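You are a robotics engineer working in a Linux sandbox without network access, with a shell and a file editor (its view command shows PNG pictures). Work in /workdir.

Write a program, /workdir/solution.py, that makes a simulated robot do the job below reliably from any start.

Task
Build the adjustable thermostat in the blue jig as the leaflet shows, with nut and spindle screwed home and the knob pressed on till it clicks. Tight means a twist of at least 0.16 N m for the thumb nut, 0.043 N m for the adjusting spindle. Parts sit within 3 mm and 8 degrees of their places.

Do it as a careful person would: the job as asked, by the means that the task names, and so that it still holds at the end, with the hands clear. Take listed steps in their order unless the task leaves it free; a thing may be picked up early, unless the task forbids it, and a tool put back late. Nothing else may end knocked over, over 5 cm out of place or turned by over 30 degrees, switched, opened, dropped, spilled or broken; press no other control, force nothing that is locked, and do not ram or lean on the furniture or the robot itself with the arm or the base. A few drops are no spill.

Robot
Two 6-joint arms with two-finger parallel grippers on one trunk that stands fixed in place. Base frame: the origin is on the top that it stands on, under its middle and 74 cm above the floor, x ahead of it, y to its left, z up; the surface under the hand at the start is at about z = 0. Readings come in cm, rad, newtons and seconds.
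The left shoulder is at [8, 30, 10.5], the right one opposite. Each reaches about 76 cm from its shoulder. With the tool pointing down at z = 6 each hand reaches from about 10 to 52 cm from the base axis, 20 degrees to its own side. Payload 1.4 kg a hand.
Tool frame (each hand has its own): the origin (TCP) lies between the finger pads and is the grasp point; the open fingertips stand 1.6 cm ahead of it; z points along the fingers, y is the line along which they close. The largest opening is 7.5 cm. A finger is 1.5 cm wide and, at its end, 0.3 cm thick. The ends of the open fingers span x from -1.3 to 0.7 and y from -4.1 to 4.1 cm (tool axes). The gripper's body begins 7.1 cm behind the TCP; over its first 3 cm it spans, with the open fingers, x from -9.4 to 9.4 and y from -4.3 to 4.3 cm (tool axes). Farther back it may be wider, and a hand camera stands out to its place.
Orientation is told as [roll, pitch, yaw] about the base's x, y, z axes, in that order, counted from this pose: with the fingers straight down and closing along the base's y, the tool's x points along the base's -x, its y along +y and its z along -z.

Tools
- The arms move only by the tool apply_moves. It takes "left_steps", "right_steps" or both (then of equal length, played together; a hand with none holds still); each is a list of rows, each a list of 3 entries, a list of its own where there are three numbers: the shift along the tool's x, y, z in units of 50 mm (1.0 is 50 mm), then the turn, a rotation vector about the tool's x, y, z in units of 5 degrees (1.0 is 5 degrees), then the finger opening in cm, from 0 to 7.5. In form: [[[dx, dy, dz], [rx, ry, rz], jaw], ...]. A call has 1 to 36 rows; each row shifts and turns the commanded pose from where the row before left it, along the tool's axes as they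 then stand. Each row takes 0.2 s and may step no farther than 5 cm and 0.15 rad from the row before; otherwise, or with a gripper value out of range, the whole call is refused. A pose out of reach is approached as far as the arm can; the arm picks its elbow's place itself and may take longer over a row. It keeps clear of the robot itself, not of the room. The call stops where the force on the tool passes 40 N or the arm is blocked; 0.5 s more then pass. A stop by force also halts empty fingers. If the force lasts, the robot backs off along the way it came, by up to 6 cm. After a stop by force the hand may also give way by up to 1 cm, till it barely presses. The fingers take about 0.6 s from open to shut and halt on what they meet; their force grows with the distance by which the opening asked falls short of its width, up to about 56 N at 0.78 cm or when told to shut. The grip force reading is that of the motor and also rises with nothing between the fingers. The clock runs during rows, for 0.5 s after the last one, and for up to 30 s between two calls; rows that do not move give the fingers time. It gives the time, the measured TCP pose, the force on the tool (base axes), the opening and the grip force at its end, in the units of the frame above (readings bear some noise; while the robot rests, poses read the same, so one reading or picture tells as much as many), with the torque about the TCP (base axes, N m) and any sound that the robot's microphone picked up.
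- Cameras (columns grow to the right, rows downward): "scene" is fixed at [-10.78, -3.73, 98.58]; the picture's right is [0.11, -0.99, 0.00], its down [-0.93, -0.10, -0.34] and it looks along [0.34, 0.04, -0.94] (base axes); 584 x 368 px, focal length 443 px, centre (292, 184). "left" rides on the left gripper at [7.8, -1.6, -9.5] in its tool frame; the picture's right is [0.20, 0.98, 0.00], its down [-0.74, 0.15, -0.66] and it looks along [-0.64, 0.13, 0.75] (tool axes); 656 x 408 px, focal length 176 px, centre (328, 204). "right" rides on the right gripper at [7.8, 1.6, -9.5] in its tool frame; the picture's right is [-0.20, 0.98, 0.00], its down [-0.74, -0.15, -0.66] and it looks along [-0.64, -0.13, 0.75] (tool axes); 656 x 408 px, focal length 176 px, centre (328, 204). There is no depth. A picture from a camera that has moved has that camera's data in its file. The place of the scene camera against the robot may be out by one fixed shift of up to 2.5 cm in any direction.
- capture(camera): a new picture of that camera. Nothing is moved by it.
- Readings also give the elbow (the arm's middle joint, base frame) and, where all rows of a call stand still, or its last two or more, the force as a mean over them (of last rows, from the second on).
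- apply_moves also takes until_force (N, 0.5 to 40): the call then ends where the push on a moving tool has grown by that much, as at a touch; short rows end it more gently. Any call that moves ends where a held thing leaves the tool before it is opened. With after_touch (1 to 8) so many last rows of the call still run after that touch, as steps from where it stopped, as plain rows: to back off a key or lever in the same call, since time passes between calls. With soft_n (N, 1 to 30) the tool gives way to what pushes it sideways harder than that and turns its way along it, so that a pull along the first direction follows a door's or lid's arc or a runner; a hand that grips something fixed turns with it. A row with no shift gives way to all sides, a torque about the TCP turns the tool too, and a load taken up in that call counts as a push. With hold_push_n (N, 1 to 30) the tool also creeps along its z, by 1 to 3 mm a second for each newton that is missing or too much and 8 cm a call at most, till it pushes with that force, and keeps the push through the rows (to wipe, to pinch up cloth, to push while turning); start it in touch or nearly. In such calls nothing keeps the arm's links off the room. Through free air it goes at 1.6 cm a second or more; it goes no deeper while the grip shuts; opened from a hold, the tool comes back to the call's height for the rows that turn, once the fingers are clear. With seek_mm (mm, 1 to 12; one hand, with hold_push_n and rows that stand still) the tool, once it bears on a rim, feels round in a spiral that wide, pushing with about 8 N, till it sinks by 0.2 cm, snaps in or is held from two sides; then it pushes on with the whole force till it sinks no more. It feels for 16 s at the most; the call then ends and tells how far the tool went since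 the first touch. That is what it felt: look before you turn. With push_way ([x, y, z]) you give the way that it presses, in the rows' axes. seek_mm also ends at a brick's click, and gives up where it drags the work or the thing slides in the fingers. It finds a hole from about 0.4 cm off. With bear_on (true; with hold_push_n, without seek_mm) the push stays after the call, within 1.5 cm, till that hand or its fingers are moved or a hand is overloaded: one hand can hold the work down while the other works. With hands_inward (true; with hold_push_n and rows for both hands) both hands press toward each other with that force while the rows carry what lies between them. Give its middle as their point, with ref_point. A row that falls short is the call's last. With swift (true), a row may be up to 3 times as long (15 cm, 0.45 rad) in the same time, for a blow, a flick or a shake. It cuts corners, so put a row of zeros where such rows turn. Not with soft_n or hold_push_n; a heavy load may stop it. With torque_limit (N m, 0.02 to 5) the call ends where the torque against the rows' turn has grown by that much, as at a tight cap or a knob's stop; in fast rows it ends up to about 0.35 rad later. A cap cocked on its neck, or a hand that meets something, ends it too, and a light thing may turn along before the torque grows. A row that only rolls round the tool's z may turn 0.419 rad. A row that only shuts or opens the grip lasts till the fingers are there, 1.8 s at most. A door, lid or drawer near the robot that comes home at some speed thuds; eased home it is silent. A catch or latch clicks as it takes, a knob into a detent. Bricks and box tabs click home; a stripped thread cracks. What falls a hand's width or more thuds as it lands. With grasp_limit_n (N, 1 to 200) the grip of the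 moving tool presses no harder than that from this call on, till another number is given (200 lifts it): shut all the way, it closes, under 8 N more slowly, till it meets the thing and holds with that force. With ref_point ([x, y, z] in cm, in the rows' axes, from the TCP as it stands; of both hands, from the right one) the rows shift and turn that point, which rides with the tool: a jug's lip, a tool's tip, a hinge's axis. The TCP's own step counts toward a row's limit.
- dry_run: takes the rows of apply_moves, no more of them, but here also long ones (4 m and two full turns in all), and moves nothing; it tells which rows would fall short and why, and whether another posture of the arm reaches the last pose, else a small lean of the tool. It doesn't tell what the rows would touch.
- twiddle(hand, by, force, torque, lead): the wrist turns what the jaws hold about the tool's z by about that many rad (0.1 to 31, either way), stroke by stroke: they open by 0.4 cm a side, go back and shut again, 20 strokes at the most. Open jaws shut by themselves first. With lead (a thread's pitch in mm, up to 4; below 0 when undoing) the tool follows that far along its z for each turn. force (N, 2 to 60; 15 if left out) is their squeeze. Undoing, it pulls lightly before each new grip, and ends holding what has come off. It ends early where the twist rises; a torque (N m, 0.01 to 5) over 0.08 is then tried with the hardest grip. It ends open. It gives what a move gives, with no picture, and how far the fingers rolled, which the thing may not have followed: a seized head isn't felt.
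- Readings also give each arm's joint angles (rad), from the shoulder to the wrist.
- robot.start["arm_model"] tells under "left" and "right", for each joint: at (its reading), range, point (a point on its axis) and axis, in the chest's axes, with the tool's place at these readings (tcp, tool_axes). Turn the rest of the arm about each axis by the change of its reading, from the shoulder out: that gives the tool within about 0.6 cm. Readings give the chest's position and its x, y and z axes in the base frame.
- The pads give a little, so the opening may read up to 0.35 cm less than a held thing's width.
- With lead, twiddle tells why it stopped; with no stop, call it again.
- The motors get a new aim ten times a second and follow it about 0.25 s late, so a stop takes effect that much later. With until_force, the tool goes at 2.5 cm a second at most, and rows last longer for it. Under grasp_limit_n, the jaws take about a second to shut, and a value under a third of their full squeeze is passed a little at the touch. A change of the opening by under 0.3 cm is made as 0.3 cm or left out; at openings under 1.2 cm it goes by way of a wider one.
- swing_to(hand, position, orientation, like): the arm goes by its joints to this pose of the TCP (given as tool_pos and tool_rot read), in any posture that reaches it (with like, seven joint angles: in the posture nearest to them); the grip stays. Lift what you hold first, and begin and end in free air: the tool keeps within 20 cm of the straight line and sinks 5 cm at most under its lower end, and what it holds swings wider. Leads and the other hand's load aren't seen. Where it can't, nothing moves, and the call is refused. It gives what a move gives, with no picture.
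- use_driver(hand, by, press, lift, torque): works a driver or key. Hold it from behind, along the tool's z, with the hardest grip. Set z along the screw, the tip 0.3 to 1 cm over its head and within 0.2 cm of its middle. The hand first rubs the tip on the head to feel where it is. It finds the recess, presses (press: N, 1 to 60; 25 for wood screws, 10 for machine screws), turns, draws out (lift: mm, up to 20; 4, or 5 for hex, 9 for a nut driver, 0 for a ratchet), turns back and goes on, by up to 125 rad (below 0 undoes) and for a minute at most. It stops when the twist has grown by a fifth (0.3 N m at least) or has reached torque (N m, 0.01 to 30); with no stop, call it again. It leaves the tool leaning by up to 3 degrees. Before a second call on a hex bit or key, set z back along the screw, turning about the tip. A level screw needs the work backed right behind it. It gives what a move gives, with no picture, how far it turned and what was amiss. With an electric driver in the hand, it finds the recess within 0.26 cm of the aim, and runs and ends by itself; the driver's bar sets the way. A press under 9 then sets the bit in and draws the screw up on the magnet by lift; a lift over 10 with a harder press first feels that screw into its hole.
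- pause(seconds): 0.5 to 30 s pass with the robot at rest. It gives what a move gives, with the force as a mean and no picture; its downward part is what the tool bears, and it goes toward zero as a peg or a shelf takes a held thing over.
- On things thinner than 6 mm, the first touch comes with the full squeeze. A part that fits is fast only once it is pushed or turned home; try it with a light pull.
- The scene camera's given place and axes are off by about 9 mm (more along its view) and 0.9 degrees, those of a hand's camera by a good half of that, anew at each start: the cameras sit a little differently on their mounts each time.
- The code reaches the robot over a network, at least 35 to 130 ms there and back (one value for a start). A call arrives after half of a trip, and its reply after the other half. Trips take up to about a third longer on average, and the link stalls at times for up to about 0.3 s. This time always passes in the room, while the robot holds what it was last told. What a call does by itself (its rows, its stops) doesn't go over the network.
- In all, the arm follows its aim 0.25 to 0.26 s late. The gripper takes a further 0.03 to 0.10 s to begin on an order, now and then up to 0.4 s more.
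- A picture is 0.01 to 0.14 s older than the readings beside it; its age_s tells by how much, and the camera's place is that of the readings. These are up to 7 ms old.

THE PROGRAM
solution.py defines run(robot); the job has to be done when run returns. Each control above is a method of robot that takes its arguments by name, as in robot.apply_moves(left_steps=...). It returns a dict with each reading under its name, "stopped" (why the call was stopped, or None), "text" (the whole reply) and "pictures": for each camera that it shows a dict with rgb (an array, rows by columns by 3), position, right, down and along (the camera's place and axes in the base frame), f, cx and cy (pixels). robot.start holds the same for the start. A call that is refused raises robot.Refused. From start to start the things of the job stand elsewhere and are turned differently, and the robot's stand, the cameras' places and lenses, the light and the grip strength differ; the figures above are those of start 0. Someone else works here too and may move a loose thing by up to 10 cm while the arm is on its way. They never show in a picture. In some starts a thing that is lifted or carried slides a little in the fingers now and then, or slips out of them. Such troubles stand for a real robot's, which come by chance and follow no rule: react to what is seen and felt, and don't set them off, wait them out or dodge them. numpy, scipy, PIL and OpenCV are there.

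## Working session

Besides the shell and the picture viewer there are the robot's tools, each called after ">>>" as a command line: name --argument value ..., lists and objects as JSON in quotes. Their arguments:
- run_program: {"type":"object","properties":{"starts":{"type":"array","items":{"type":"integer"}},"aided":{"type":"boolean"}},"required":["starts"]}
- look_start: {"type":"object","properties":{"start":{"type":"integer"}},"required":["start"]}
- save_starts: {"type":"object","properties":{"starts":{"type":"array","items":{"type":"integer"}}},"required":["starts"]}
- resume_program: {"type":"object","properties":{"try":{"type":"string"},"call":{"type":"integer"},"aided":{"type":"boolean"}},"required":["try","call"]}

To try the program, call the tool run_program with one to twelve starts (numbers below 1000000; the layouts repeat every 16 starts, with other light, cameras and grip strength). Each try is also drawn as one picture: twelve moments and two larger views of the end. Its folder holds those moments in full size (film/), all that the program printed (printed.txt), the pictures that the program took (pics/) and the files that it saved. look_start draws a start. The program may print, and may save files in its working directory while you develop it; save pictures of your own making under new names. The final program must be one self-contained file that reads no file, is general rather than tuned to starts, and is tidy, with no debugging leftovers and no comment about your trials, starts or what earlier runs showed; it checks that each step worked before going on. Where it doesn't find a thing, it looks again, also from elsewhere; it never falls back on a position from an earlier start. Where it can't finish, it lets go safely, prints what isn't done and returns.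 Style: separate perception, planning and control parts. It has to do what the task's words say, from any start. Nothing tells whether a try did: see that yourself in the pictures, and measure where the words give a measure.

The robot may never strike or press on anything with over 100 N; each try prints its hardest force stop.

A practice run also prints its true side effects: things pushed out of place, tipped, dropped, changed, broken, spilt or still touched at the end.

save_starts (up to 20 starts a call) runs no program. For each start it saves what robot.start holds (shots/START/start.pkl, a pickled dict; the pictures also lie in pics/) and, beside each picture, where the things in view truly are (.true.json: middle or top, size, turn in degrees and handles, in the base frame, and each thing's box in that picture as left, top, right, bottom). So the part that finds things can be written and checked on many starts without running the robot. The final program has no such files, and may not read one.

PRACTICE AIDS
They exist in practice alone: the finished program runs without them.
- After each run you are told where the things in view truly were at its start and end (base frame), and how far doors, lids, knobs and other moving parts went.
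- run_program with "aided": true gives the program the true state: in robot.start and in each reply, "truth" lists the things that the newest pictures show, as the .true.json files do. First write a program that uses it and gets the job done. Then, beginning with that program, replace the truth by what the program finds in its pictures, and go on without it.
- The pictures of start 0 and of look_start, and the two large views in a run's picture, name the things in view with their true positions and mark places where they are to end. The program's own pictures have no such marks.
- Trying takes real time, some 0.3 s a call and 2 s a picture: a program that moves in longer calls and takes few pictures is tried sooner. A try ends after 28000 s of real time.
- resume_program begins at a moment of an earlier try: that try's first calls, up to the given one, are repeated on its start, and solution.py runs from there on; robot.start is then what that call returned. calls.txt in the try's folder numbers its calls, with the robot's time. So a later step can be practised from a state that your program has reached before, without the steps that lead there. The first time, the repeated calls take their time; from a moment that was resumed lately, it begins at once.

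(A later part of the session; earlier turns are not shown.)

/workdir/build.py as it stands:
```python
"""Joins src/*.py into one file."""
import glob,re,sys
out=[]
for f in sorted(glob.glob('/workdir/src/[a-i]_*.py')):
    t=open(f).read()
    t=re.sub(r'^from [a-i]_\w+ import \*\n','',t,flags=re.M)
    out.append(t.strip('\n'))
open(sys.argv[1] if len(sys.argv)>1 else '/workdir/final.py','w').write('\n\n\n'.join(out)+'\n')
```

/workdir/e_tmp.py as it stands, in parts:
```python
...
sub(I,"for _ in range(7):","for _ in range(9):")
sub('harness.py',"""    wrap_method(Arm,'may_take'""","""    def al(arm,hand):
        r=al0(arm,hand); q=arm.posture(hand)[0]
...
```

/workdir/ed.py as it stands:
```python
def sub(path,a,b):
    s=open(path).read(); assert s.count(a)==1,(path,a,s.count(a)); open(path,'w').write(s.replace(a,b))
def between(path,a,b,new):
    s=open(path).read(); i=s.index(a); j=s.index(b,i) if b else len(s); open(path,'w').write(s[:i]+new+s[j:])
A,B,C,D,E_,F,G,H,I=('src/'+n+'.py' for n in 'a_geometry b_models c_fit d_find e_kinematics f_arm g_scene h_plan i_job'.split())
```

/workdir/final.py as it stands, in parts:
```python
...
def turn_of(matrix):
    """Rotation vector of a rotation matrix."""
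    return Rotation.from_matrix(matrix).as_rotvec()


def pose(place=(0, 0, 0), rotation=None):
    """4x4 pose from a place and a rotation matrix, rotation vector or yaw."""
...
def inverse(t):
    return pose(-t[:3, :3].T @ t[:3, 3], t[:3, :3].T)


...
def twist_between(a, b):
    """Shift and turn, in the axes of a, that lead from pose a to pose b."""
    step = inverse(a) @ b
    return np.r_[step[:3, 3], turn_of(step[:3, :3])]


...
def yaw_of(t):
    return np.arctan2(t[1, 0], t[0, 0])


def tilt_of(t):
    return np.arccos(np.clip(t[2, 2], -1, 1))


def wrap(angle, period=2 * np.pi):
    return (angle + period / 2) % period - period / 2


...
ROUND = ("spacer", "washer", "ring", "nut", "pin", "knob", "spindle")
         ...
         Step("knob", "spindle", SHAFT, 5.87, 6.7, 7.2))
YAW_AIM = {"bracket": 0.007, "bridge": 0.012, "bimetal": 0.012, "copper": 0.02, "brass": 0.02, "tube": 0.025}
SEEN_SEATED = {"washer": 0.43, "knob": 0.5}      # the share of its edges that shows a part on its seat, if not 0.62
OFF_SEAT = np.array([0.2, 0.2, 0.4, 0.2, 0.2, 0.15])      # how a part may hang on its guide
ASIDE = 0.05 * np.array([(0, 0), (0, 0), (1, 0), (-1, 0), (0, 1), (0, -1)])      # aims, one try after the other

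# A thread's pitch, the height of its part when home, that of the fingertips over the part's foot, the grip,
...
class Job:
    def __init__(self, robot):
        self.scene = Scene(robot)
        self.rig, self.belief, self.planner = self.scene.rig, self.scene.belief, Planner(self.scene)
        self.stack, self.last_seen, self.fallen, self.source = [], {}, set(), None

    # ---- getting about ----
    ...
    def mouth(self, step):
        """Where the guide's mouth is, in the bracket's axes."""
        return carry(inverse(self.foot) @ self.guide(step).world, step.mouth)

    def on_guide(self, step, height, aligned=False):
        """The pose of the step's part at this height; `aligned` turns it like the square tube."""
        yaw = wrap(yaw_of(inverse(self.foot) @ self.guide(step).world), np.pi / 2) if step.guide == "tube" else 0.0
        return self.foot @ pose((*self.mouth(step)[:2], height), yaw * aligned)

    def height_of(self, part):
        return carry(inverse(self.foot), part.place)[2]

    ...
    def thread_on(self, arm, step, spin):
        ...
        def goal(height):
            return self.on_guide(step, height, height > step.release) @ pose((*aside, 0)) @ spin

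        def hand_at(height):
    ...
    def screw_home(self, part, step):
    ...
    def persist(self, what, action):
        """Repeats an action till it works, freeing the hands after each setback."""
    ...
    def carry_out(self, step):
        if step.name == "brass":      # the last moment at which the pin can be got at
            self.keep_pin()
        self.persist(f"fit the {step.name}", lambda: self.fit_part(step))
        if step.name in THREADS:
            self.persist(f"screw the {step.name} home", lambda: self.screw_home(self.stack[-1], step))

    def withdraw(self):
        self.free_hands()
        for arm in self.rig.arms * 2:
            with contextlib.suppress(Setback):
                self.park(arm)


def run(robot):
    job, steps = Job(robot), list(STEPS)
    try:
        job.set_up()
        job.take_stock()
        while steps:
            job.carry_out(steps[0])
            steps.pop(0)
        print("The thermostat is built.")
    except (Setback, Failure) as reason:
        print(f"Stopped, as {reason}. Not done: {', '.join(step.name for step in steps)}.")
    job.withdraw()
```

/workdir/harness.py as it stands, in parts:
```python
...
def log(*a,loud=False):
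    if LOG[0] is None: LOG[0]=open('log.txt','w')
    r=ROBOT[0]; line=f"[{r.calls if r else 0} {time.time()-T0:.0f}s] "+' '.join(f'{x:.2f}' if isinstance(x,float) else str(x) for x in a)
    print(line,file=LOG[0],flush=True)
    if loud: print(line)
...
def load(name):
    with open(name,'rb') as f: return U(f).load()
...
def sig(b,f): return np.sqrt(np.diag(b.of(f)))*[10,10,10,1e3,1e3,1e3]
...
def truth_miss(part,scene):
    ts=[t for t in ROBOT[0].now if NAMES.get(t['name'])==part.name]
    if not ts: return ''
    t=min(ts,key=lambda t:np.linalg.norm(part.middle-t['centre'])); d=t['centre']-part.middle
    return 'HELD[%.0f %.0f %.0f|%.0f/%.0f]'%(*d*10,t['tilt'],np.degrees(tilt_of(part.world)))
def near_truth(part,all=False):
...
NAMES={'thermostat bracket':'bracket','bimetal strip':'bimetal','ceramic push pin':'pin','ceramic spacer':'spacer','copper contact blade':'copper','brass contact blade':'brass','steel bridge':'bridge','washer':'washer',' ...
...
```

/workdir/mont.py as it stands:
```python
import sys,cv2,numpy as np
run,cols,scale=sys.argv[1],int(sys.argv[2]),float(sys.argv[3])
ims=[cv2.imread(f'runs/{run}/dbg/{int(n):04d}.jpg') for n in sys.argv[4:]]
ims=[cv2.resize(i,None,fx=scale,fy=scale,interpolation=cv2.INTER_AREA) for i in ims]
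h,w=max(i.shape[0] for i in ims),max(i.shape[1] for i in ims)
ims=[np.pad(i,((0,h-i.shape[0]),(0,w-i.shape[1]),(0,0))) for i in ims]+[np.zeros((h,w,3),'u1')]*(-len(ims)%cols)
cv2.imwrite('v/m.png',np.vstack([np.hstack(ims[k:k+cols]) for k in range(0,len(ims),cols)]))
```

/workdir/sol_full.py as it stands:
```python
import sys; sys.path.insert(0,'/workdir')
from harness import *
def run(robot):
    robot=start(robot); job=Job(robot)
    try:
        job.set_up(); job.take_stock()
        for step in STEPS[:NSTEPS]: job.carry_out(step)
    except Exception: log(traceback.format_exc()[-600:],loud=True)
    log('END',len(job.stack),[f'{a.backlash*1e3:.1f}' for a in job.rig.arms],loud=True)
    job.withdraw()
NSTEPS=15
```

```bash
cd /workdir && ./py mont.py 033_start33 1 1.0 140 141 2>&1 | tail -1; awk -F'[][ ]' '$2>=2030 && $2<=2740' runs/033_start33/log.txt | grep -E "LOWER|viewpoint|PICKED|transfer|RELOC|EXAM" | cut -c1-200 | sed 's/  */ /g'
```

```text
[2049 1194s] LOWER brass False 0.44
[2067 1215s] viewpoint right 0.6s [27.75 2.74 4.77] [ -2.32 -14.97 12.53]
[2104 1291s] LOWER brass False 0.31
[2123 1321s] LOWER brass False 0.41
[2139 1368s] LOWER brass False 0.37
[2155 1430s] LOWER brass False 0.38
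[2177 1492s] LOWER brass False 0.40
[2199 1553s] LOWER brass False 0.44
[2219 1586s] viewpoint right 1.2s [27.74 2.71 4.77] [ 3.7 -18.99 3.7 ]
[2252 1645s] LOWER brass False 0.44
[2273 1696s] LOWER brass False 0.44
[2292 1749s] LOWER brass False 0.45
[2310 1807s] LOWER brass False 0.41
[2343 1876s] LOWER brass False 0.44
[2369 1936s] LOWER brass False 0.45
[2637 2017s] transfer brass [34.46 21.49 1.5 ] 27.4s 224 0 direct 1.21 left contact [ 0.52 -0. -0.3 ] toolz [-0.01 0.01 -1. ] toolx [0.05 1. 0.01] [-0. 1. -0.01]
[2659 2035s] PICKED brass left 1.74 T[34.1, 20.7, 4.4] -93/1 z[4.1, 4.6]
[2664 2041s] viewpoint right 0.7s [27.78 2.8 4.79] [-19.75 -7.09 2.54]
[2699 2083s] LOWER brass False 0.42
[2705 2089s] RELOCATE brass 2 0.69 -> 0.77/435 [-0.2 0.7 0.0|-45 3 -24] HELD[-3 -1 1|1/3]
[2727 2122s] LOWER brass True 0.03
[2734 2132s] EXAMINE brass 0.73/468x2 1.17 [0.2 0.5 0.2|-13 16 11] tilt 1.2 T[27.4, 2.3, 3.9] -90/0 z[3.6, 4.1]
```

View /workdir/v/m.png

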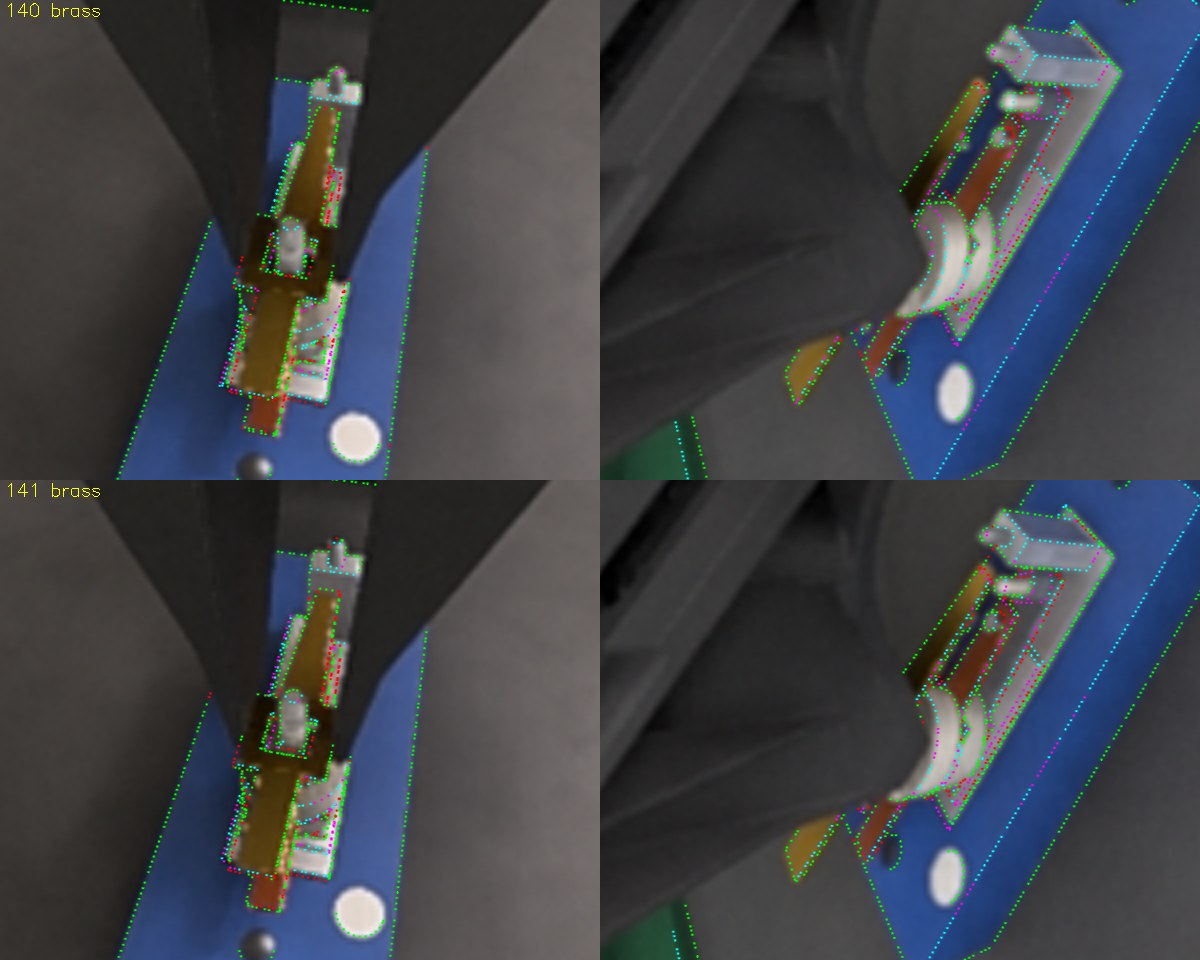

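```bash
cd /workdir && cat t50.py | head -20; ls runs/033_start33/dbg/*load.pkl | tr '\n' ' '; cat > t53.py <<'EOF'
from t50 import *
from t45 import R
import harness
job,calls,truth=load('runs/033_start33/ck_r2377.pkl')
jig=job.scene.fixtures['jig']
for p in job.stack+[a.load for a in job.rig.arms if a.load]:
    w=inverse(jig.world)@p.world
    t=[t for t in truth.values() if NAMES.get(t['name'])==p.name][-1]
    print(p.name,w[:3,3].round(3),np.degrees(turn_of(w[:3,:3])).round(1),t['centre'],t['yaw'],t['tilt'],sig(job.belief,p).round(1))
print(truth[('square ceramic tube',)])
EOF
./py t53.py
```

```text
from harness import *
import sys
def last(s,name):
    fs=sorted(glob.glob(f'runs/031_start{s}/fallen_*_{name}.pkl'),key=lambda f:int(f.split('_')[-2])); return fs[-1]
def crops(s,name,n=3,half=2.2,size=200):
    sc,stills,truth,nm,area,part=load(last(s,name))
    t=[t for t in truth.values() if NAMES.get(t['name'])==name][0]
    mid=part.middle if part else np.array(t['centre'])+[.7,.4,0]
    half=SHAPES[name].radius+.5
    res=[(np.linalg.norm(x.project(mid+[0,0,.0])[0]-x.project(mid+.1*x.camera.world[:3,0])[0])*10*x.holds(x.project(mid)[0])*(x.project(mid)[1]>1),k) for k,x in enumerate(stills)]
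    out=[]
    for r,k in sorted(res)[::-1][:n]:
        x=stills[k]; c=x.project(mid)[0]; h=half*r; sc_=size/(2*h)
        M=np.array([[sc_,0,size/2-sc_*c[0]],[0,sc_,size/2-sc_*c[1]]]); im=cv2.warpAffine(x.rgb[:,:,::-1].astype('u1'),M,(size,size),flags=cv2.INTER_CUBIC)[::-1,::-1].copy()
        d=x.camera.place-mid
        cv2.putText(im,f"{s} {name} {t['tilt']:.0f} {r:.0f}px e{np.degrees(np.arcsin(d[2]/np.linalg.norm(d))):.0f}",(2,12),0,.42,(0,255,255),1); out.append(im)
    return np.hstack(out)
if __name__=='__main__':
    L=[(1,'nut'),(4,'nut'),(7,'nut'),(6,'nut'),(1,'knob'),(4,'knob'),(7,'knob'),(7,'copper'),(1,'brass'),(4,'brass'),(6,'bimetal'),(1,'bimetal')]
    ims=[crops(*a) for a in L]
runs/033_start33/dbg/0031load.pkl runs/033_start33/dbg/0045load.pkl runs/033_start33/dbg/0061load.pkl runs/033_start33/dbg/0077load.pkl runs/033_start33/dbg/0091load.pkl runs/033_start33/dbg/0105load.pkl runs/033_start33/dbg/0120load.pkl runs/033_start33/dbg/0137load.pkl runs/033_start33/dbg/0143load.pkl runs/033_start33/dbg/0147load.pkl runs/033_start33/dbg/0153load.pkl runs/033_start33/dbg/0159load.pkl runs/033_start33/dbg/0163load.pkl runs/033_start33/dbg/0168load.pkl runs/033_start33/dbg/0171load.pkl runs/033_start33/dbg/0178load.pkl runs/033_start33/dbg/0183load.pkl runs/033_start33/dbg/0187load.pkl runs/033_start33/dbg/0191load.pkl runs/033_start33/dbg/0196load.pkl runs/033_start33/dbg/0201load.pkl runs/033_start33/dbg/0204load.pkl runs/033_start33/dbg/0211load.pkl runs/033_start33/dbg/0216load.pkl runs/033_start33/dbg/0220load.pkl runs/033_start33/dbg/0224load.pkl runs/033_start33/dbg/0230load.pkl runs/033_start33/dbg/0235load.pkl runs/033_start33/dbg/0236load.pkl runs/033_start33/dbg/0249load.pkl runs/033_start33/dbg/0256load.pkl runs/033_start33/dbg/0271load.pkl runs/033_start33/dbg/0285load.pkl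 runs/033_start33/dbg/0302load.pkl runs/033_start33/dbg/0316load.pkl runs/033_start33/dbg/0362load.pkl runs/033_start33/dbg/0375load.pkl runs/033_start33/dbg/0424load.pkl runs/033_start33/dbg/0437load.pkl 
bracket [ 0.12 -0.03  1.86] [-0.2 -0.3  0.2] [27.5, 1.0, 4.0] -90.0 0 [0.2 0.1 0.1 3.3 2.6 1.7]
bimetal [-2.02 -0.01  2.39] [0.5 0.1 1.8] [27.6, 1.2, 2.8] -88.0 0 [ 0.3  0.2  0.1 15.1  6.3  5.6]
tube [-1.99 -0.03  2.56] [-1.1 -0.8 -1.7] [27.5, 3.0, 3.6] -88.0 0 [ 0.5  0.3  0.1 17.3 16.1 32.7]
spacer [-2.04 -0.    2.54] [ -1.3  -2.1 165.2] [27.5, 3.0, 2.9] -16.0 0 [ 0.3  0.2  0.1 15.1 13.8  0.1]
copper [-1.98  0.04  3.16] [ 1.3 -0.6 -0.1] [27.5, 2.7, 3.4] -90.0 0 [ 0.3  0.1  0.1 15.8  7.4  4.7]
spacer [-2.09 -0.01  3.31] [  1.    0.4 165.2] [27.5, 3.0, 2.9] -16.0 0 [ 0.2  0.1  0.1 10.5  7.5  0.1]
pin [2.08 0.14 2.55] [ -0.1  -1.  135.3] [27.6, -1.0, 3.2] -171.0 0 [ 0.6  0.6  0.2 33.2 28.8  0.2]
brass [-1.99  0.01  5.13] [-0.3  0.6 -2.7] [27.5, 2.2, 5.0] -93.0 1 [ 0.3  0.1  0.2 13.6  4.3  3.3]
{'name': 'square ceramic tube', 'centre': [27.5, 3.0, 3.6], 'size': [0.9, 0.9, 2.1], 'yaw': -88.0, 'tilt': 0, 'foot_top_z': [2.6, 4.6]}
```

```bash
cd /workdir && cat > t54.py <<'EOF'
from harness import *
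from t45 import R
import re
for d in sorted(glob.glob('runs/0[23]*_start*')):
    out=[]
    for k in (4,5,6,7,8):
        try: job,calls,truth=load(f'{d}/ck_{k}.pkl')
        except Exception as e: continue
        try:
            tube=next(p for p in job.stack if p.name=='tube'); t=truth[('square ceramic tube',)]; b=truth[('thermostat bracket',)]
            out.append(f"{k}: {np.degrees(wrap(yaw_of(inverse(job.stack[0].world)@tube.world),np.pi/2)):5.1f}/{wrap(t['yaw']-b['yaw'],90):3.0f}")
        except Exception as e: pass
    if out: print(d[5:],' '.join(out))
EOF
./py t54.py; echo; cat runs/0[123]*/log.txt 2>/dev/null | grep "MOVED tube" | sed 's/.*-> *\[ *//; s/\]//' | awk '{y=$4; y=y-90*int((y+(y<0?-45:45))/90); c[y]++} END{for(k in c) print k, c[k]}' | sort -n | tr '\n' ';'; echo; for n in bracket bimetal pin tube spacer copper brass bridge washer nut spindle ring knob; do echo $n $(cat runs/02[4-9]*/log.txt runs/033*/log.txt 2>/dev/null | grep -c "LOWER $n True") $(cat runs/02[4-9]*/log.txt runs/033*/log.txt 2>/dev/null| grep -c "LOWER $n False"); done
```

```text
022_start1 4:   0.7/  0 5:   0.1/  1 6:   1.2/  0 7:  -0.1/  0 8:   0.5/  0
022_start14 4:   0.2/  0 5:  -0.4/  0 6:   0.6/  2 7:   0.8/ -1 8:   1.1/  1
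022_start15 4:  -0.7/  0 5:  -2.7/ -1 6:   0.4/  1 7:  -0.3/ -1 8:  -0.4/  0
022_start3 4:   1.4/  1 5:   3.0/  4 6:   2.0/  0 7:   0.1/  0 8:   0.2/  0
026_start11 4:  -0.9/ -1 5:  -1.4/ -1 6:   0.3/  0 7:   0.3/  2 8:   0.9/  0
026_start12 4:  -0.2/  0 5:  -1.0/  0 6:   0.4/  1 7:   0.1/  1 8:   0.3/  0
026_start14 4:   0.9/  3 5:   0.8/  0 6:   2.2/  0 7:  -0.2/  0 8:   1.1/  0
026_start2 4:  -0.4/  0 5:  -2.7/ -2 6:  -1.4/  1 7:  -0.6/  0 8:  -1.5/  0
026_start3 4:   1.0/  1 5:   0.6/  0 6:   0.7/  0 7:   2.1/  0 8:   1.6/  0
026_start4 4:  -0.8/  0 5:   1.4/  0
026_start5 4:  -0.2/  0 5:   0.3/  0 6:   0.9/ -1 7:   0.0/  0 8:  -0.0/  0
026_start6 4:   2.0/  4 5:   3.8/  1 6:  -0.4/  0 7:   0.6/  1 8:   0.8/  1
026_start7 4:  -0.0/  0 5:   3.0/  0 6:   2.2/  0 7:   0.5/  1 8:   0.4/  1
029_start12 4:  -0.9/  0 5:  -0.3/  0 6:  -0.5/  0 7:  -2.0/  0 8:  -0.1/  2
029_start14 4:   0.5/  1 5:  -0.3/  0 6:  -1.3/ -2 7:  -0.4/ -2 8:  -0.6/ -2
029_start2 4:  -0.2/  0 5:   1.5/  0 6:   1.8/  0 7:   1.6/  0 8:   1.9/  0
029_start3 4:   0.2/  0 5:  -0.0/  0 6:   0.4/  0 7:   1.2/ -1 8:   1.5/ -1
029_start5 4:  -1.4/  0 5:  -1.6/ -1 6:  -1.3/ -1 7:  -1.3/  0 8:   0.4/  0
029_start7 4:   1.0/  0 5:  -1.0/  0 6:  -0.7/  0 7:  -1.5/  0 8:  -1.4/  1
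033_start33 4:   0.8/ -1 5:   0.2/  0 6:  -0.1/  0 7:  -1.3/  0 8:  -0.0/  1
033_start34 4:   3.4/  0 5:   1.4/  0 6:   0.1/  0 7:   1.1/  0 8:   0.6/  0
033_start35 4:  -0.3/  0 5:  -0.8/  0 6:  -2.0/  0 7:  -1.8/  0 8:  -0.0/  0
033_start39 4:  -0.4/  0 5:  -1.1/  0 6:   1.5/  2 7:   0.6/  0 8:   1.2/  0

-2 4;0 17;1 5;2 6;
bracket 13 54
bimetal 13 0
pin 13 28
tube 10 1
spacer 30 9
copper 10 4
brass 10 20
bridge 9 0
washer 9 0
nut 9 0
spindle 9 0
ring 9 0
knob 9 0
```

```bash
cd /workdir && for d in runs/02[6-9]* runs/033*; do echo "$(basename $d): $(grep 'LOWER .* False' $d/log.txt 2>/dev/null | awk '{print $4}' | sort | uniq -c | awk '{printf "%s=%s ",$2,$1}')"; done; awk -F'[][ ]' '$2>=890 && $2<=970' runs/033_start35/log.txt | grep -v "route\|objection" | cut -c1-200 | sed 's/  */ /g' | head -50
```

```text
026_start10: 
026_start11: 
026_start12: 
026_start13: 
026_start14: 
026_start2: 
026_start3: 
026_start4: 
026_start5: 
026_start6: 
026_start7: 
026_start8: 
027_start3: 
027_start8: 
028_start4: 
029_start0: pin=12 
029_start12: copper=1 
029_start14: spacer=1 tube=1 
029_start2: spacer=7 
029_start3: 
029_start5: copper=1 
029_start7: brass=1 pin=2 spacer=1 
029_start9: bracket=54 pin=13 
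033_start33: brass=19 
033_start34: copper=1 
033_start35: pin=1 
033_start39: copper=1 
[890 495s] settle True 3 [-0.1 -0.4 -7.9|2 -0 1] -> [-0.5 -0.0 -1.0|2 2 -6]
[892 497s] look61 pin=0.72/18 jig=0.95/671 HELD[-1 0 0|1/0] l[-0.0 -0.0 -0.0|1 -1 -0] r[0.0 -0.2 -0.3|-0 1 1] part [0.0 0.0 -0.0|-0 -2 0] sig [0.2 0.1 0.2|26 29 16]
[897 502s] settle True 5 [-0.4 0.2 -9.4|2 2 -6] -> [0.0 -0.1 0.5|-10 -19 -5]
[899 503s] look62 pin=0.50/12 jig=0.95/603 HELD[-1 -0 -1|2/1] l[0.2 0.0 0.0|0 0 -0] r[-0.5 0.0 0.1|3 -3 0] part [0.0 0.0 -0.0|0 -1 0] sig [0.2 0.1 0.2|25 28 16]
[904 509s] settle True 5 [-0.5 0.1 0.7|-7 -16 -5] -> [-0.1 0.0 0.4|13 -20 74]
[906 510s] look63 pin=0.69/16 jig=0.95/631 HELD[-1 -0 0|3/2] l[-0.0 0.0 0.0|0 -0 0] r[-0.2 0.4 0.0|1 1 -1] part [0.0 -0.0 0.0|0 -5 0] sig [0.2 0.1 0.2|25 27 16]
[909 514s] settle True 3 [-0.4 -0.3 0.4|13 -17 73] -> [0.2 0.1 0.3|-2 -14 18]
[911 515s] look64 pin=0.67/12 jig=0.95/611 HELD[-1 0 -0|2/1] l[0.0 0.0 -0.0|-0 0 0] r[-0.2 0.2 -0.0|1 -0 -1] part [0.0 0.0 -0.0|-2 -3 0] sig [0.2 0.1 0.2|24 27 16]
[915 520s] settle False 4 [-0.1 0.0 -4.2|1 -11 17] -> [-0.9 0.5 -1.7|2 -13 23]
[917 521s] look65 pin=0.73/11 jig=0.93/595 HELD[-2 -0 0|2/1] l[-0.0 -0.0 -0.0|0 -0 -0] r[0.2 0.1 -0.2|-1 -1 -0] part [-0.0 0.0 -0.0|-1 -2 0] sig [0.2 0.2 0.3|25 27 19]
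[917 521s] MOVED bimetal [ 22.5 6.3 2.8 -91. 0. ] -> [ 22.5 6.2 2.8 -90. 6. ]
[917 521s] LOWER pin False 0.41
[920 524s] settle True 3 [-0.7 0.1 6.0|1 -11 25] -> [-0.4 0.1 -0.7|5 2 21]
[922 525s] look66 pin=0.62/16 jig=0.95/651 HELD[-1 -0 -0|2/1] l[-0.0 -0.0 -0.0|0 -0 0] r[-0.1 -0.1 0.0|1 -1 0] part [-0.0 0.0 -0.0|2 -2 -0] sig [0.2 0.2 0.3|24 26 19]
[922 525s] MOVED bimetal [ 22.5 6.2 2.8 -90. 6. ] -> [ 22.5 6.3 2.8 -90. 0. ]
[924 527s] look67 pin=0.47/17 jig=0.96/651 HELD[-1 -0 -0|2/1] l[-0.0 -0.0 -0.0|0 -0 0] r[-0.0 0.0 0.0|0 0 0] part [-0.1 0.0 -0.0|-1 -2 0] sig [0.3 0.2 0.4|27 31 22]
[928 531s] settle True 4 [-0.4 0.3 -4.1|5 3 20] -> [-0.2 0.0 0.6|-14 -1 -16]
[930 532s] look68 pin=0.62/13 jig=0.96/601 HELD[-1 0 -1|2/0] l[-0.0 0.0 0.0|-0 -0 0] r[-0.6 0.3 0.1|1 -1 -1] part [0.1 0.0 0.0|-1 -4 0] sig [0.3 0.2 0.3|26 29 22]
[932 534s] settle True 2 [-1.0 -0.2 0.8|-12 3 -17] -> [-0.1 -0.1 0.6|8 -6 58]
[934 536s] look69 pin=0.71/17 jig=0.95/631 HELD[-1 -0 0|2/1] l[-0.0 -0.0 -0.0|0 -0 0] r[-0.4 0.2 -0.1|0 -1 -2] part [0.0 -0.0 0.0|-1 -5 0] sig [0.2 0.2 0.3|25 28 22]
[938 540s] settle True 4 [-0.6 -0.1 0.5|10 0 57] -> [0.2 -0.1 0.2|-7 3 5]
[940 541s] look70 pin=0.85/13 jig=0.94/614 HELD[-1 -0 -0|2/0] l[-0.1 0.1 -0.1|-1 -1 -0] r[0.0 0.1 -0.1|1 1 0] part [-0.0 0.0 -0.0|-0 -2 0] sig [0.2 0.2 0.3|23 26 22]
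[941 543s] settle True 1 [0.3 -0.2 -4.3|-5 4 5] -> [0.3 0.0 0.4|-8 -4 5]
[943 544s] look71 pin=0.83/6 jig=0.95/579 HELD[-1 0 -0|2/0] l[0.0 -0.0 -0.0|-0 -0 -0] r[-0.1 0.2 -0.1|-1 -0 -0] part [-0.0 0.0 -0.0|-1 -2 0] sig [0.3 0.2 0.3|23 26 24]
[946 548s] settle True 3 [0.3 -0.5 -1.9|-7 -1 9] -> [0.2 0.3 -0.6|-15 1 -26]
[948 549s] look72 pin=0.80/5 jig=0.94/567 HELD[-1 0 -0|2/1] l[0.0 -0.0 -0.0|-0 0 -0] r[-0.3 0.3 0.2|-0 -1 -1] part [-0.0 -0.0 -0.0|1 -1 -0] sig [0.3 0.3 0.4|24 27 26]
[948 549s] MOVED bimetal [ 22.5 6.3 2.8 -90. 0. ] -> [ 22.5 6.3 2.8 -88. 3. ]
[948 549s] LOWER pin True 0.05
[951 552s] settle False 2 [0.2 -0.0 -3.5|-0 -0 -0] -> [0.8 0.2 -0.7|-2 12 -1]
[952 552s] settle True 1 [1.0 0.2 -5.2|-2 12 -1] -> [-0.5 -0.2 -0.2|-3 18 -3]
[955 555s] look73 pin=0.89/37 jig=0.93/772 l[-0.0 -0.0 0.1|-0 0 -0] r[-0.6 -0.7 -0.1|1 -2 2] part [0.2 0.3 -0.3|-10 7 0] sig [0.3 0.3 0.4|18 19 0]
[955 555s] MOVED bimetal [ 22.5 6.3 2.8 -88. 3. ] -> [ 22.5 6.3 2.8 -89. 0. ]
[960 559s] viewpoint left 0.6s [22.76 4.11 3.16] [ 7.23 -0.28 7.07]
[964 565s] look74 pin=0.82/45 jig=0.99/183 l[-2.0 -1.1 -0.3|3 -2 3] part [0.0 0.0 -0.1|5 14 0] sig [0.2 0.3 0.2|30 20 0]
[966 566s] viewpoint left 0.6s [22.76 4.11 3.16] [4.89 3.04 6.72]
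[968 568s] look75 pin=0.87/45 jig=0.90/185 l[-0.8 -0.1 -0.9|1 1 2] part [0.0 0.1 -0.0|9 -1 0] sig [0.2 0.3 0.1|24 15 0]
[968 568s] EXAMINE pin 0.90/124x4 1.44 [-0.2 -0.6 -0.4|30 -8 -3140] tilt 1.1 T[22.6, 4.1, 3.2] 125/0 z[2.6, 3.9]
[968 568s] DONE pin T[22.6, 4.1, 3.2] 125/0 z[2.6, 3.9] T[22.5, 6.0, 4.0] -90/0 z[1.9, 6.1]
[968 568s] CHECKPOINT 3 call 968
```

```bash
cd /workdir && cat > e2.py <<'EOF'
from ed import *
sub(I,'''ASIDE = 0.05 * np.array([(0, 0), (0, 0), (1, 0), (-1, 0), (0, 1), (0, -1)])      # aims, one try after the other
''','''# Where a part is aimed beside the mouth, one try after the other: x and y, and a turn in units of its yaw aim.
ASIDE = np.array([(0, 0, 0), (0, 0, 1.5), (0, 0, -1.5), (0.05, 0, 0), (-0.05, 0, 0), (0, 0.05, 0), (0, -0.05, 0)])
''')
sub(I,'''"copper": 0.02, "brass": 0.02,''','''"copper": 0.016, "brass": 0.016,''')
between(I,'''    def on_guide(self''','''    def height_of''','''    def on_guide(self, step, height):
        """The pose of the step's part at this height."""
        return self.foot @ pose((*self.mouth(step)[:2], height))

''')
sub(I,'''            return self.on_guide(step, height, height > step.release) @ pose((*aside, 0)) @ spin
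''','''            return self.on_guide(step, height) @ pose((*aside[:2], 0), aside[2] * yaw * (step.name not in ROUND)) @ spin
''')
sub(I,'''        self.stack, self.last_seen, self.fallen, self.source = [], {}, set(), None
''','''        self.stack, self.seats, self.last_seen, self.fallen, self.source = [], {}, {}, set(), None
''')
sub(I,'''            self.persist(f"screw the {step.name} home", lambda: self.screw_home(self.stack[-1], step))
''','''            self.persist(f"screw the {step.name} home", lambda: self.screw_home(self.stack[-1], step))
        self.seats[self.stack[-1]] = self.in_jig(self.stack[-1])

    def shifted(self):
        """The names of the parts that have been seen to leave their seats since they were fitted."""
        return [part.name for part in self.stack if (np.abs(twist_between(self.seats[part], self.in_jig(part))) > IN_PLACE).any()]
''')
sub(I,'''    def height_of(self, part):''','''    def in_jig(self, part):
        return inverse(self.scene.fixtures["jig"].world) @ part.world

    def height_of(self, part):''')
sub(I,'''OFF_SEAT = ''','''IN_PLACE = np.array([0.3, 0.3, 0.3, 0.14, 0.14, 0.14])
OFF_SEAT = ''')
sub(I,'''        print("The thermostat is built.")
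''','''        shifted = ", ".join(job.shifted())
        print(f"All parts are fitted, but not in place any more: {shifted}." if shifted else "The thermostat is built.")
''')
sub('harness.py',"""    return 'HELD[%.0f %.0f %.0f|%.0f/%.0f]'%(*d*10,t['tilt'],np.degrees(tilt_of(part.world)))""",
"""    return 'HELD[%.0f %.0f %.0f|%.0f/%.0f y%.0f]'%(*d*10,t['tilt'],np.degrees(tilt_of(part.world)),0 if part.name in ROUND else wrap(t['yaw']+90-np.degrees(yaw_of(inverse(scene.fixtures['jig'].world)@part.world)),90))""")
sub('sol_full.py',"""    except Exception: log(traceback""","""        log('SHIFTED',job.shifted(),np.max([np.abs(twist_between(job.seats[p],job.in_jig(p))) for p in job.stack],0),loud=True)
    except Exception: log(traceback""")
sub('sol_full.py',"""    job.withdraw()
""","""    job.withdraw()
    log('FINAL',[(NAMES[t['name']],t['centre'],t['yaw'],t['tilt']) for k,t in robot.truth.items() if t['name'] in NAMES and 'spacer' not in t['name']])
""")
EOF
python3 e2.py && cp sol_full.py solution.py && python3 build.py final.py && ./py -c "import final, harness; print('ok')" 2>&1 | tail -1; grep -n "class Frame" -A12 src/c_fit.py | head -30
```

```text
ok
11:class Frame:
12-    """A pose relative to a parent frame, and the solid that rides on it."""
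13-
14-    def __init__(self, local, parent=None, shape=None, name=""):
15-        self.local, self.parent, self.shape, self.name = np.array(local, float), parent, shape, name
16-        self.slots = None
17-
18-    @property
19-    def world(self):
20-        return self.local if self.parent is None else self.parent.world @ self.local
21-
22-    @property
23-    def place(self):
```

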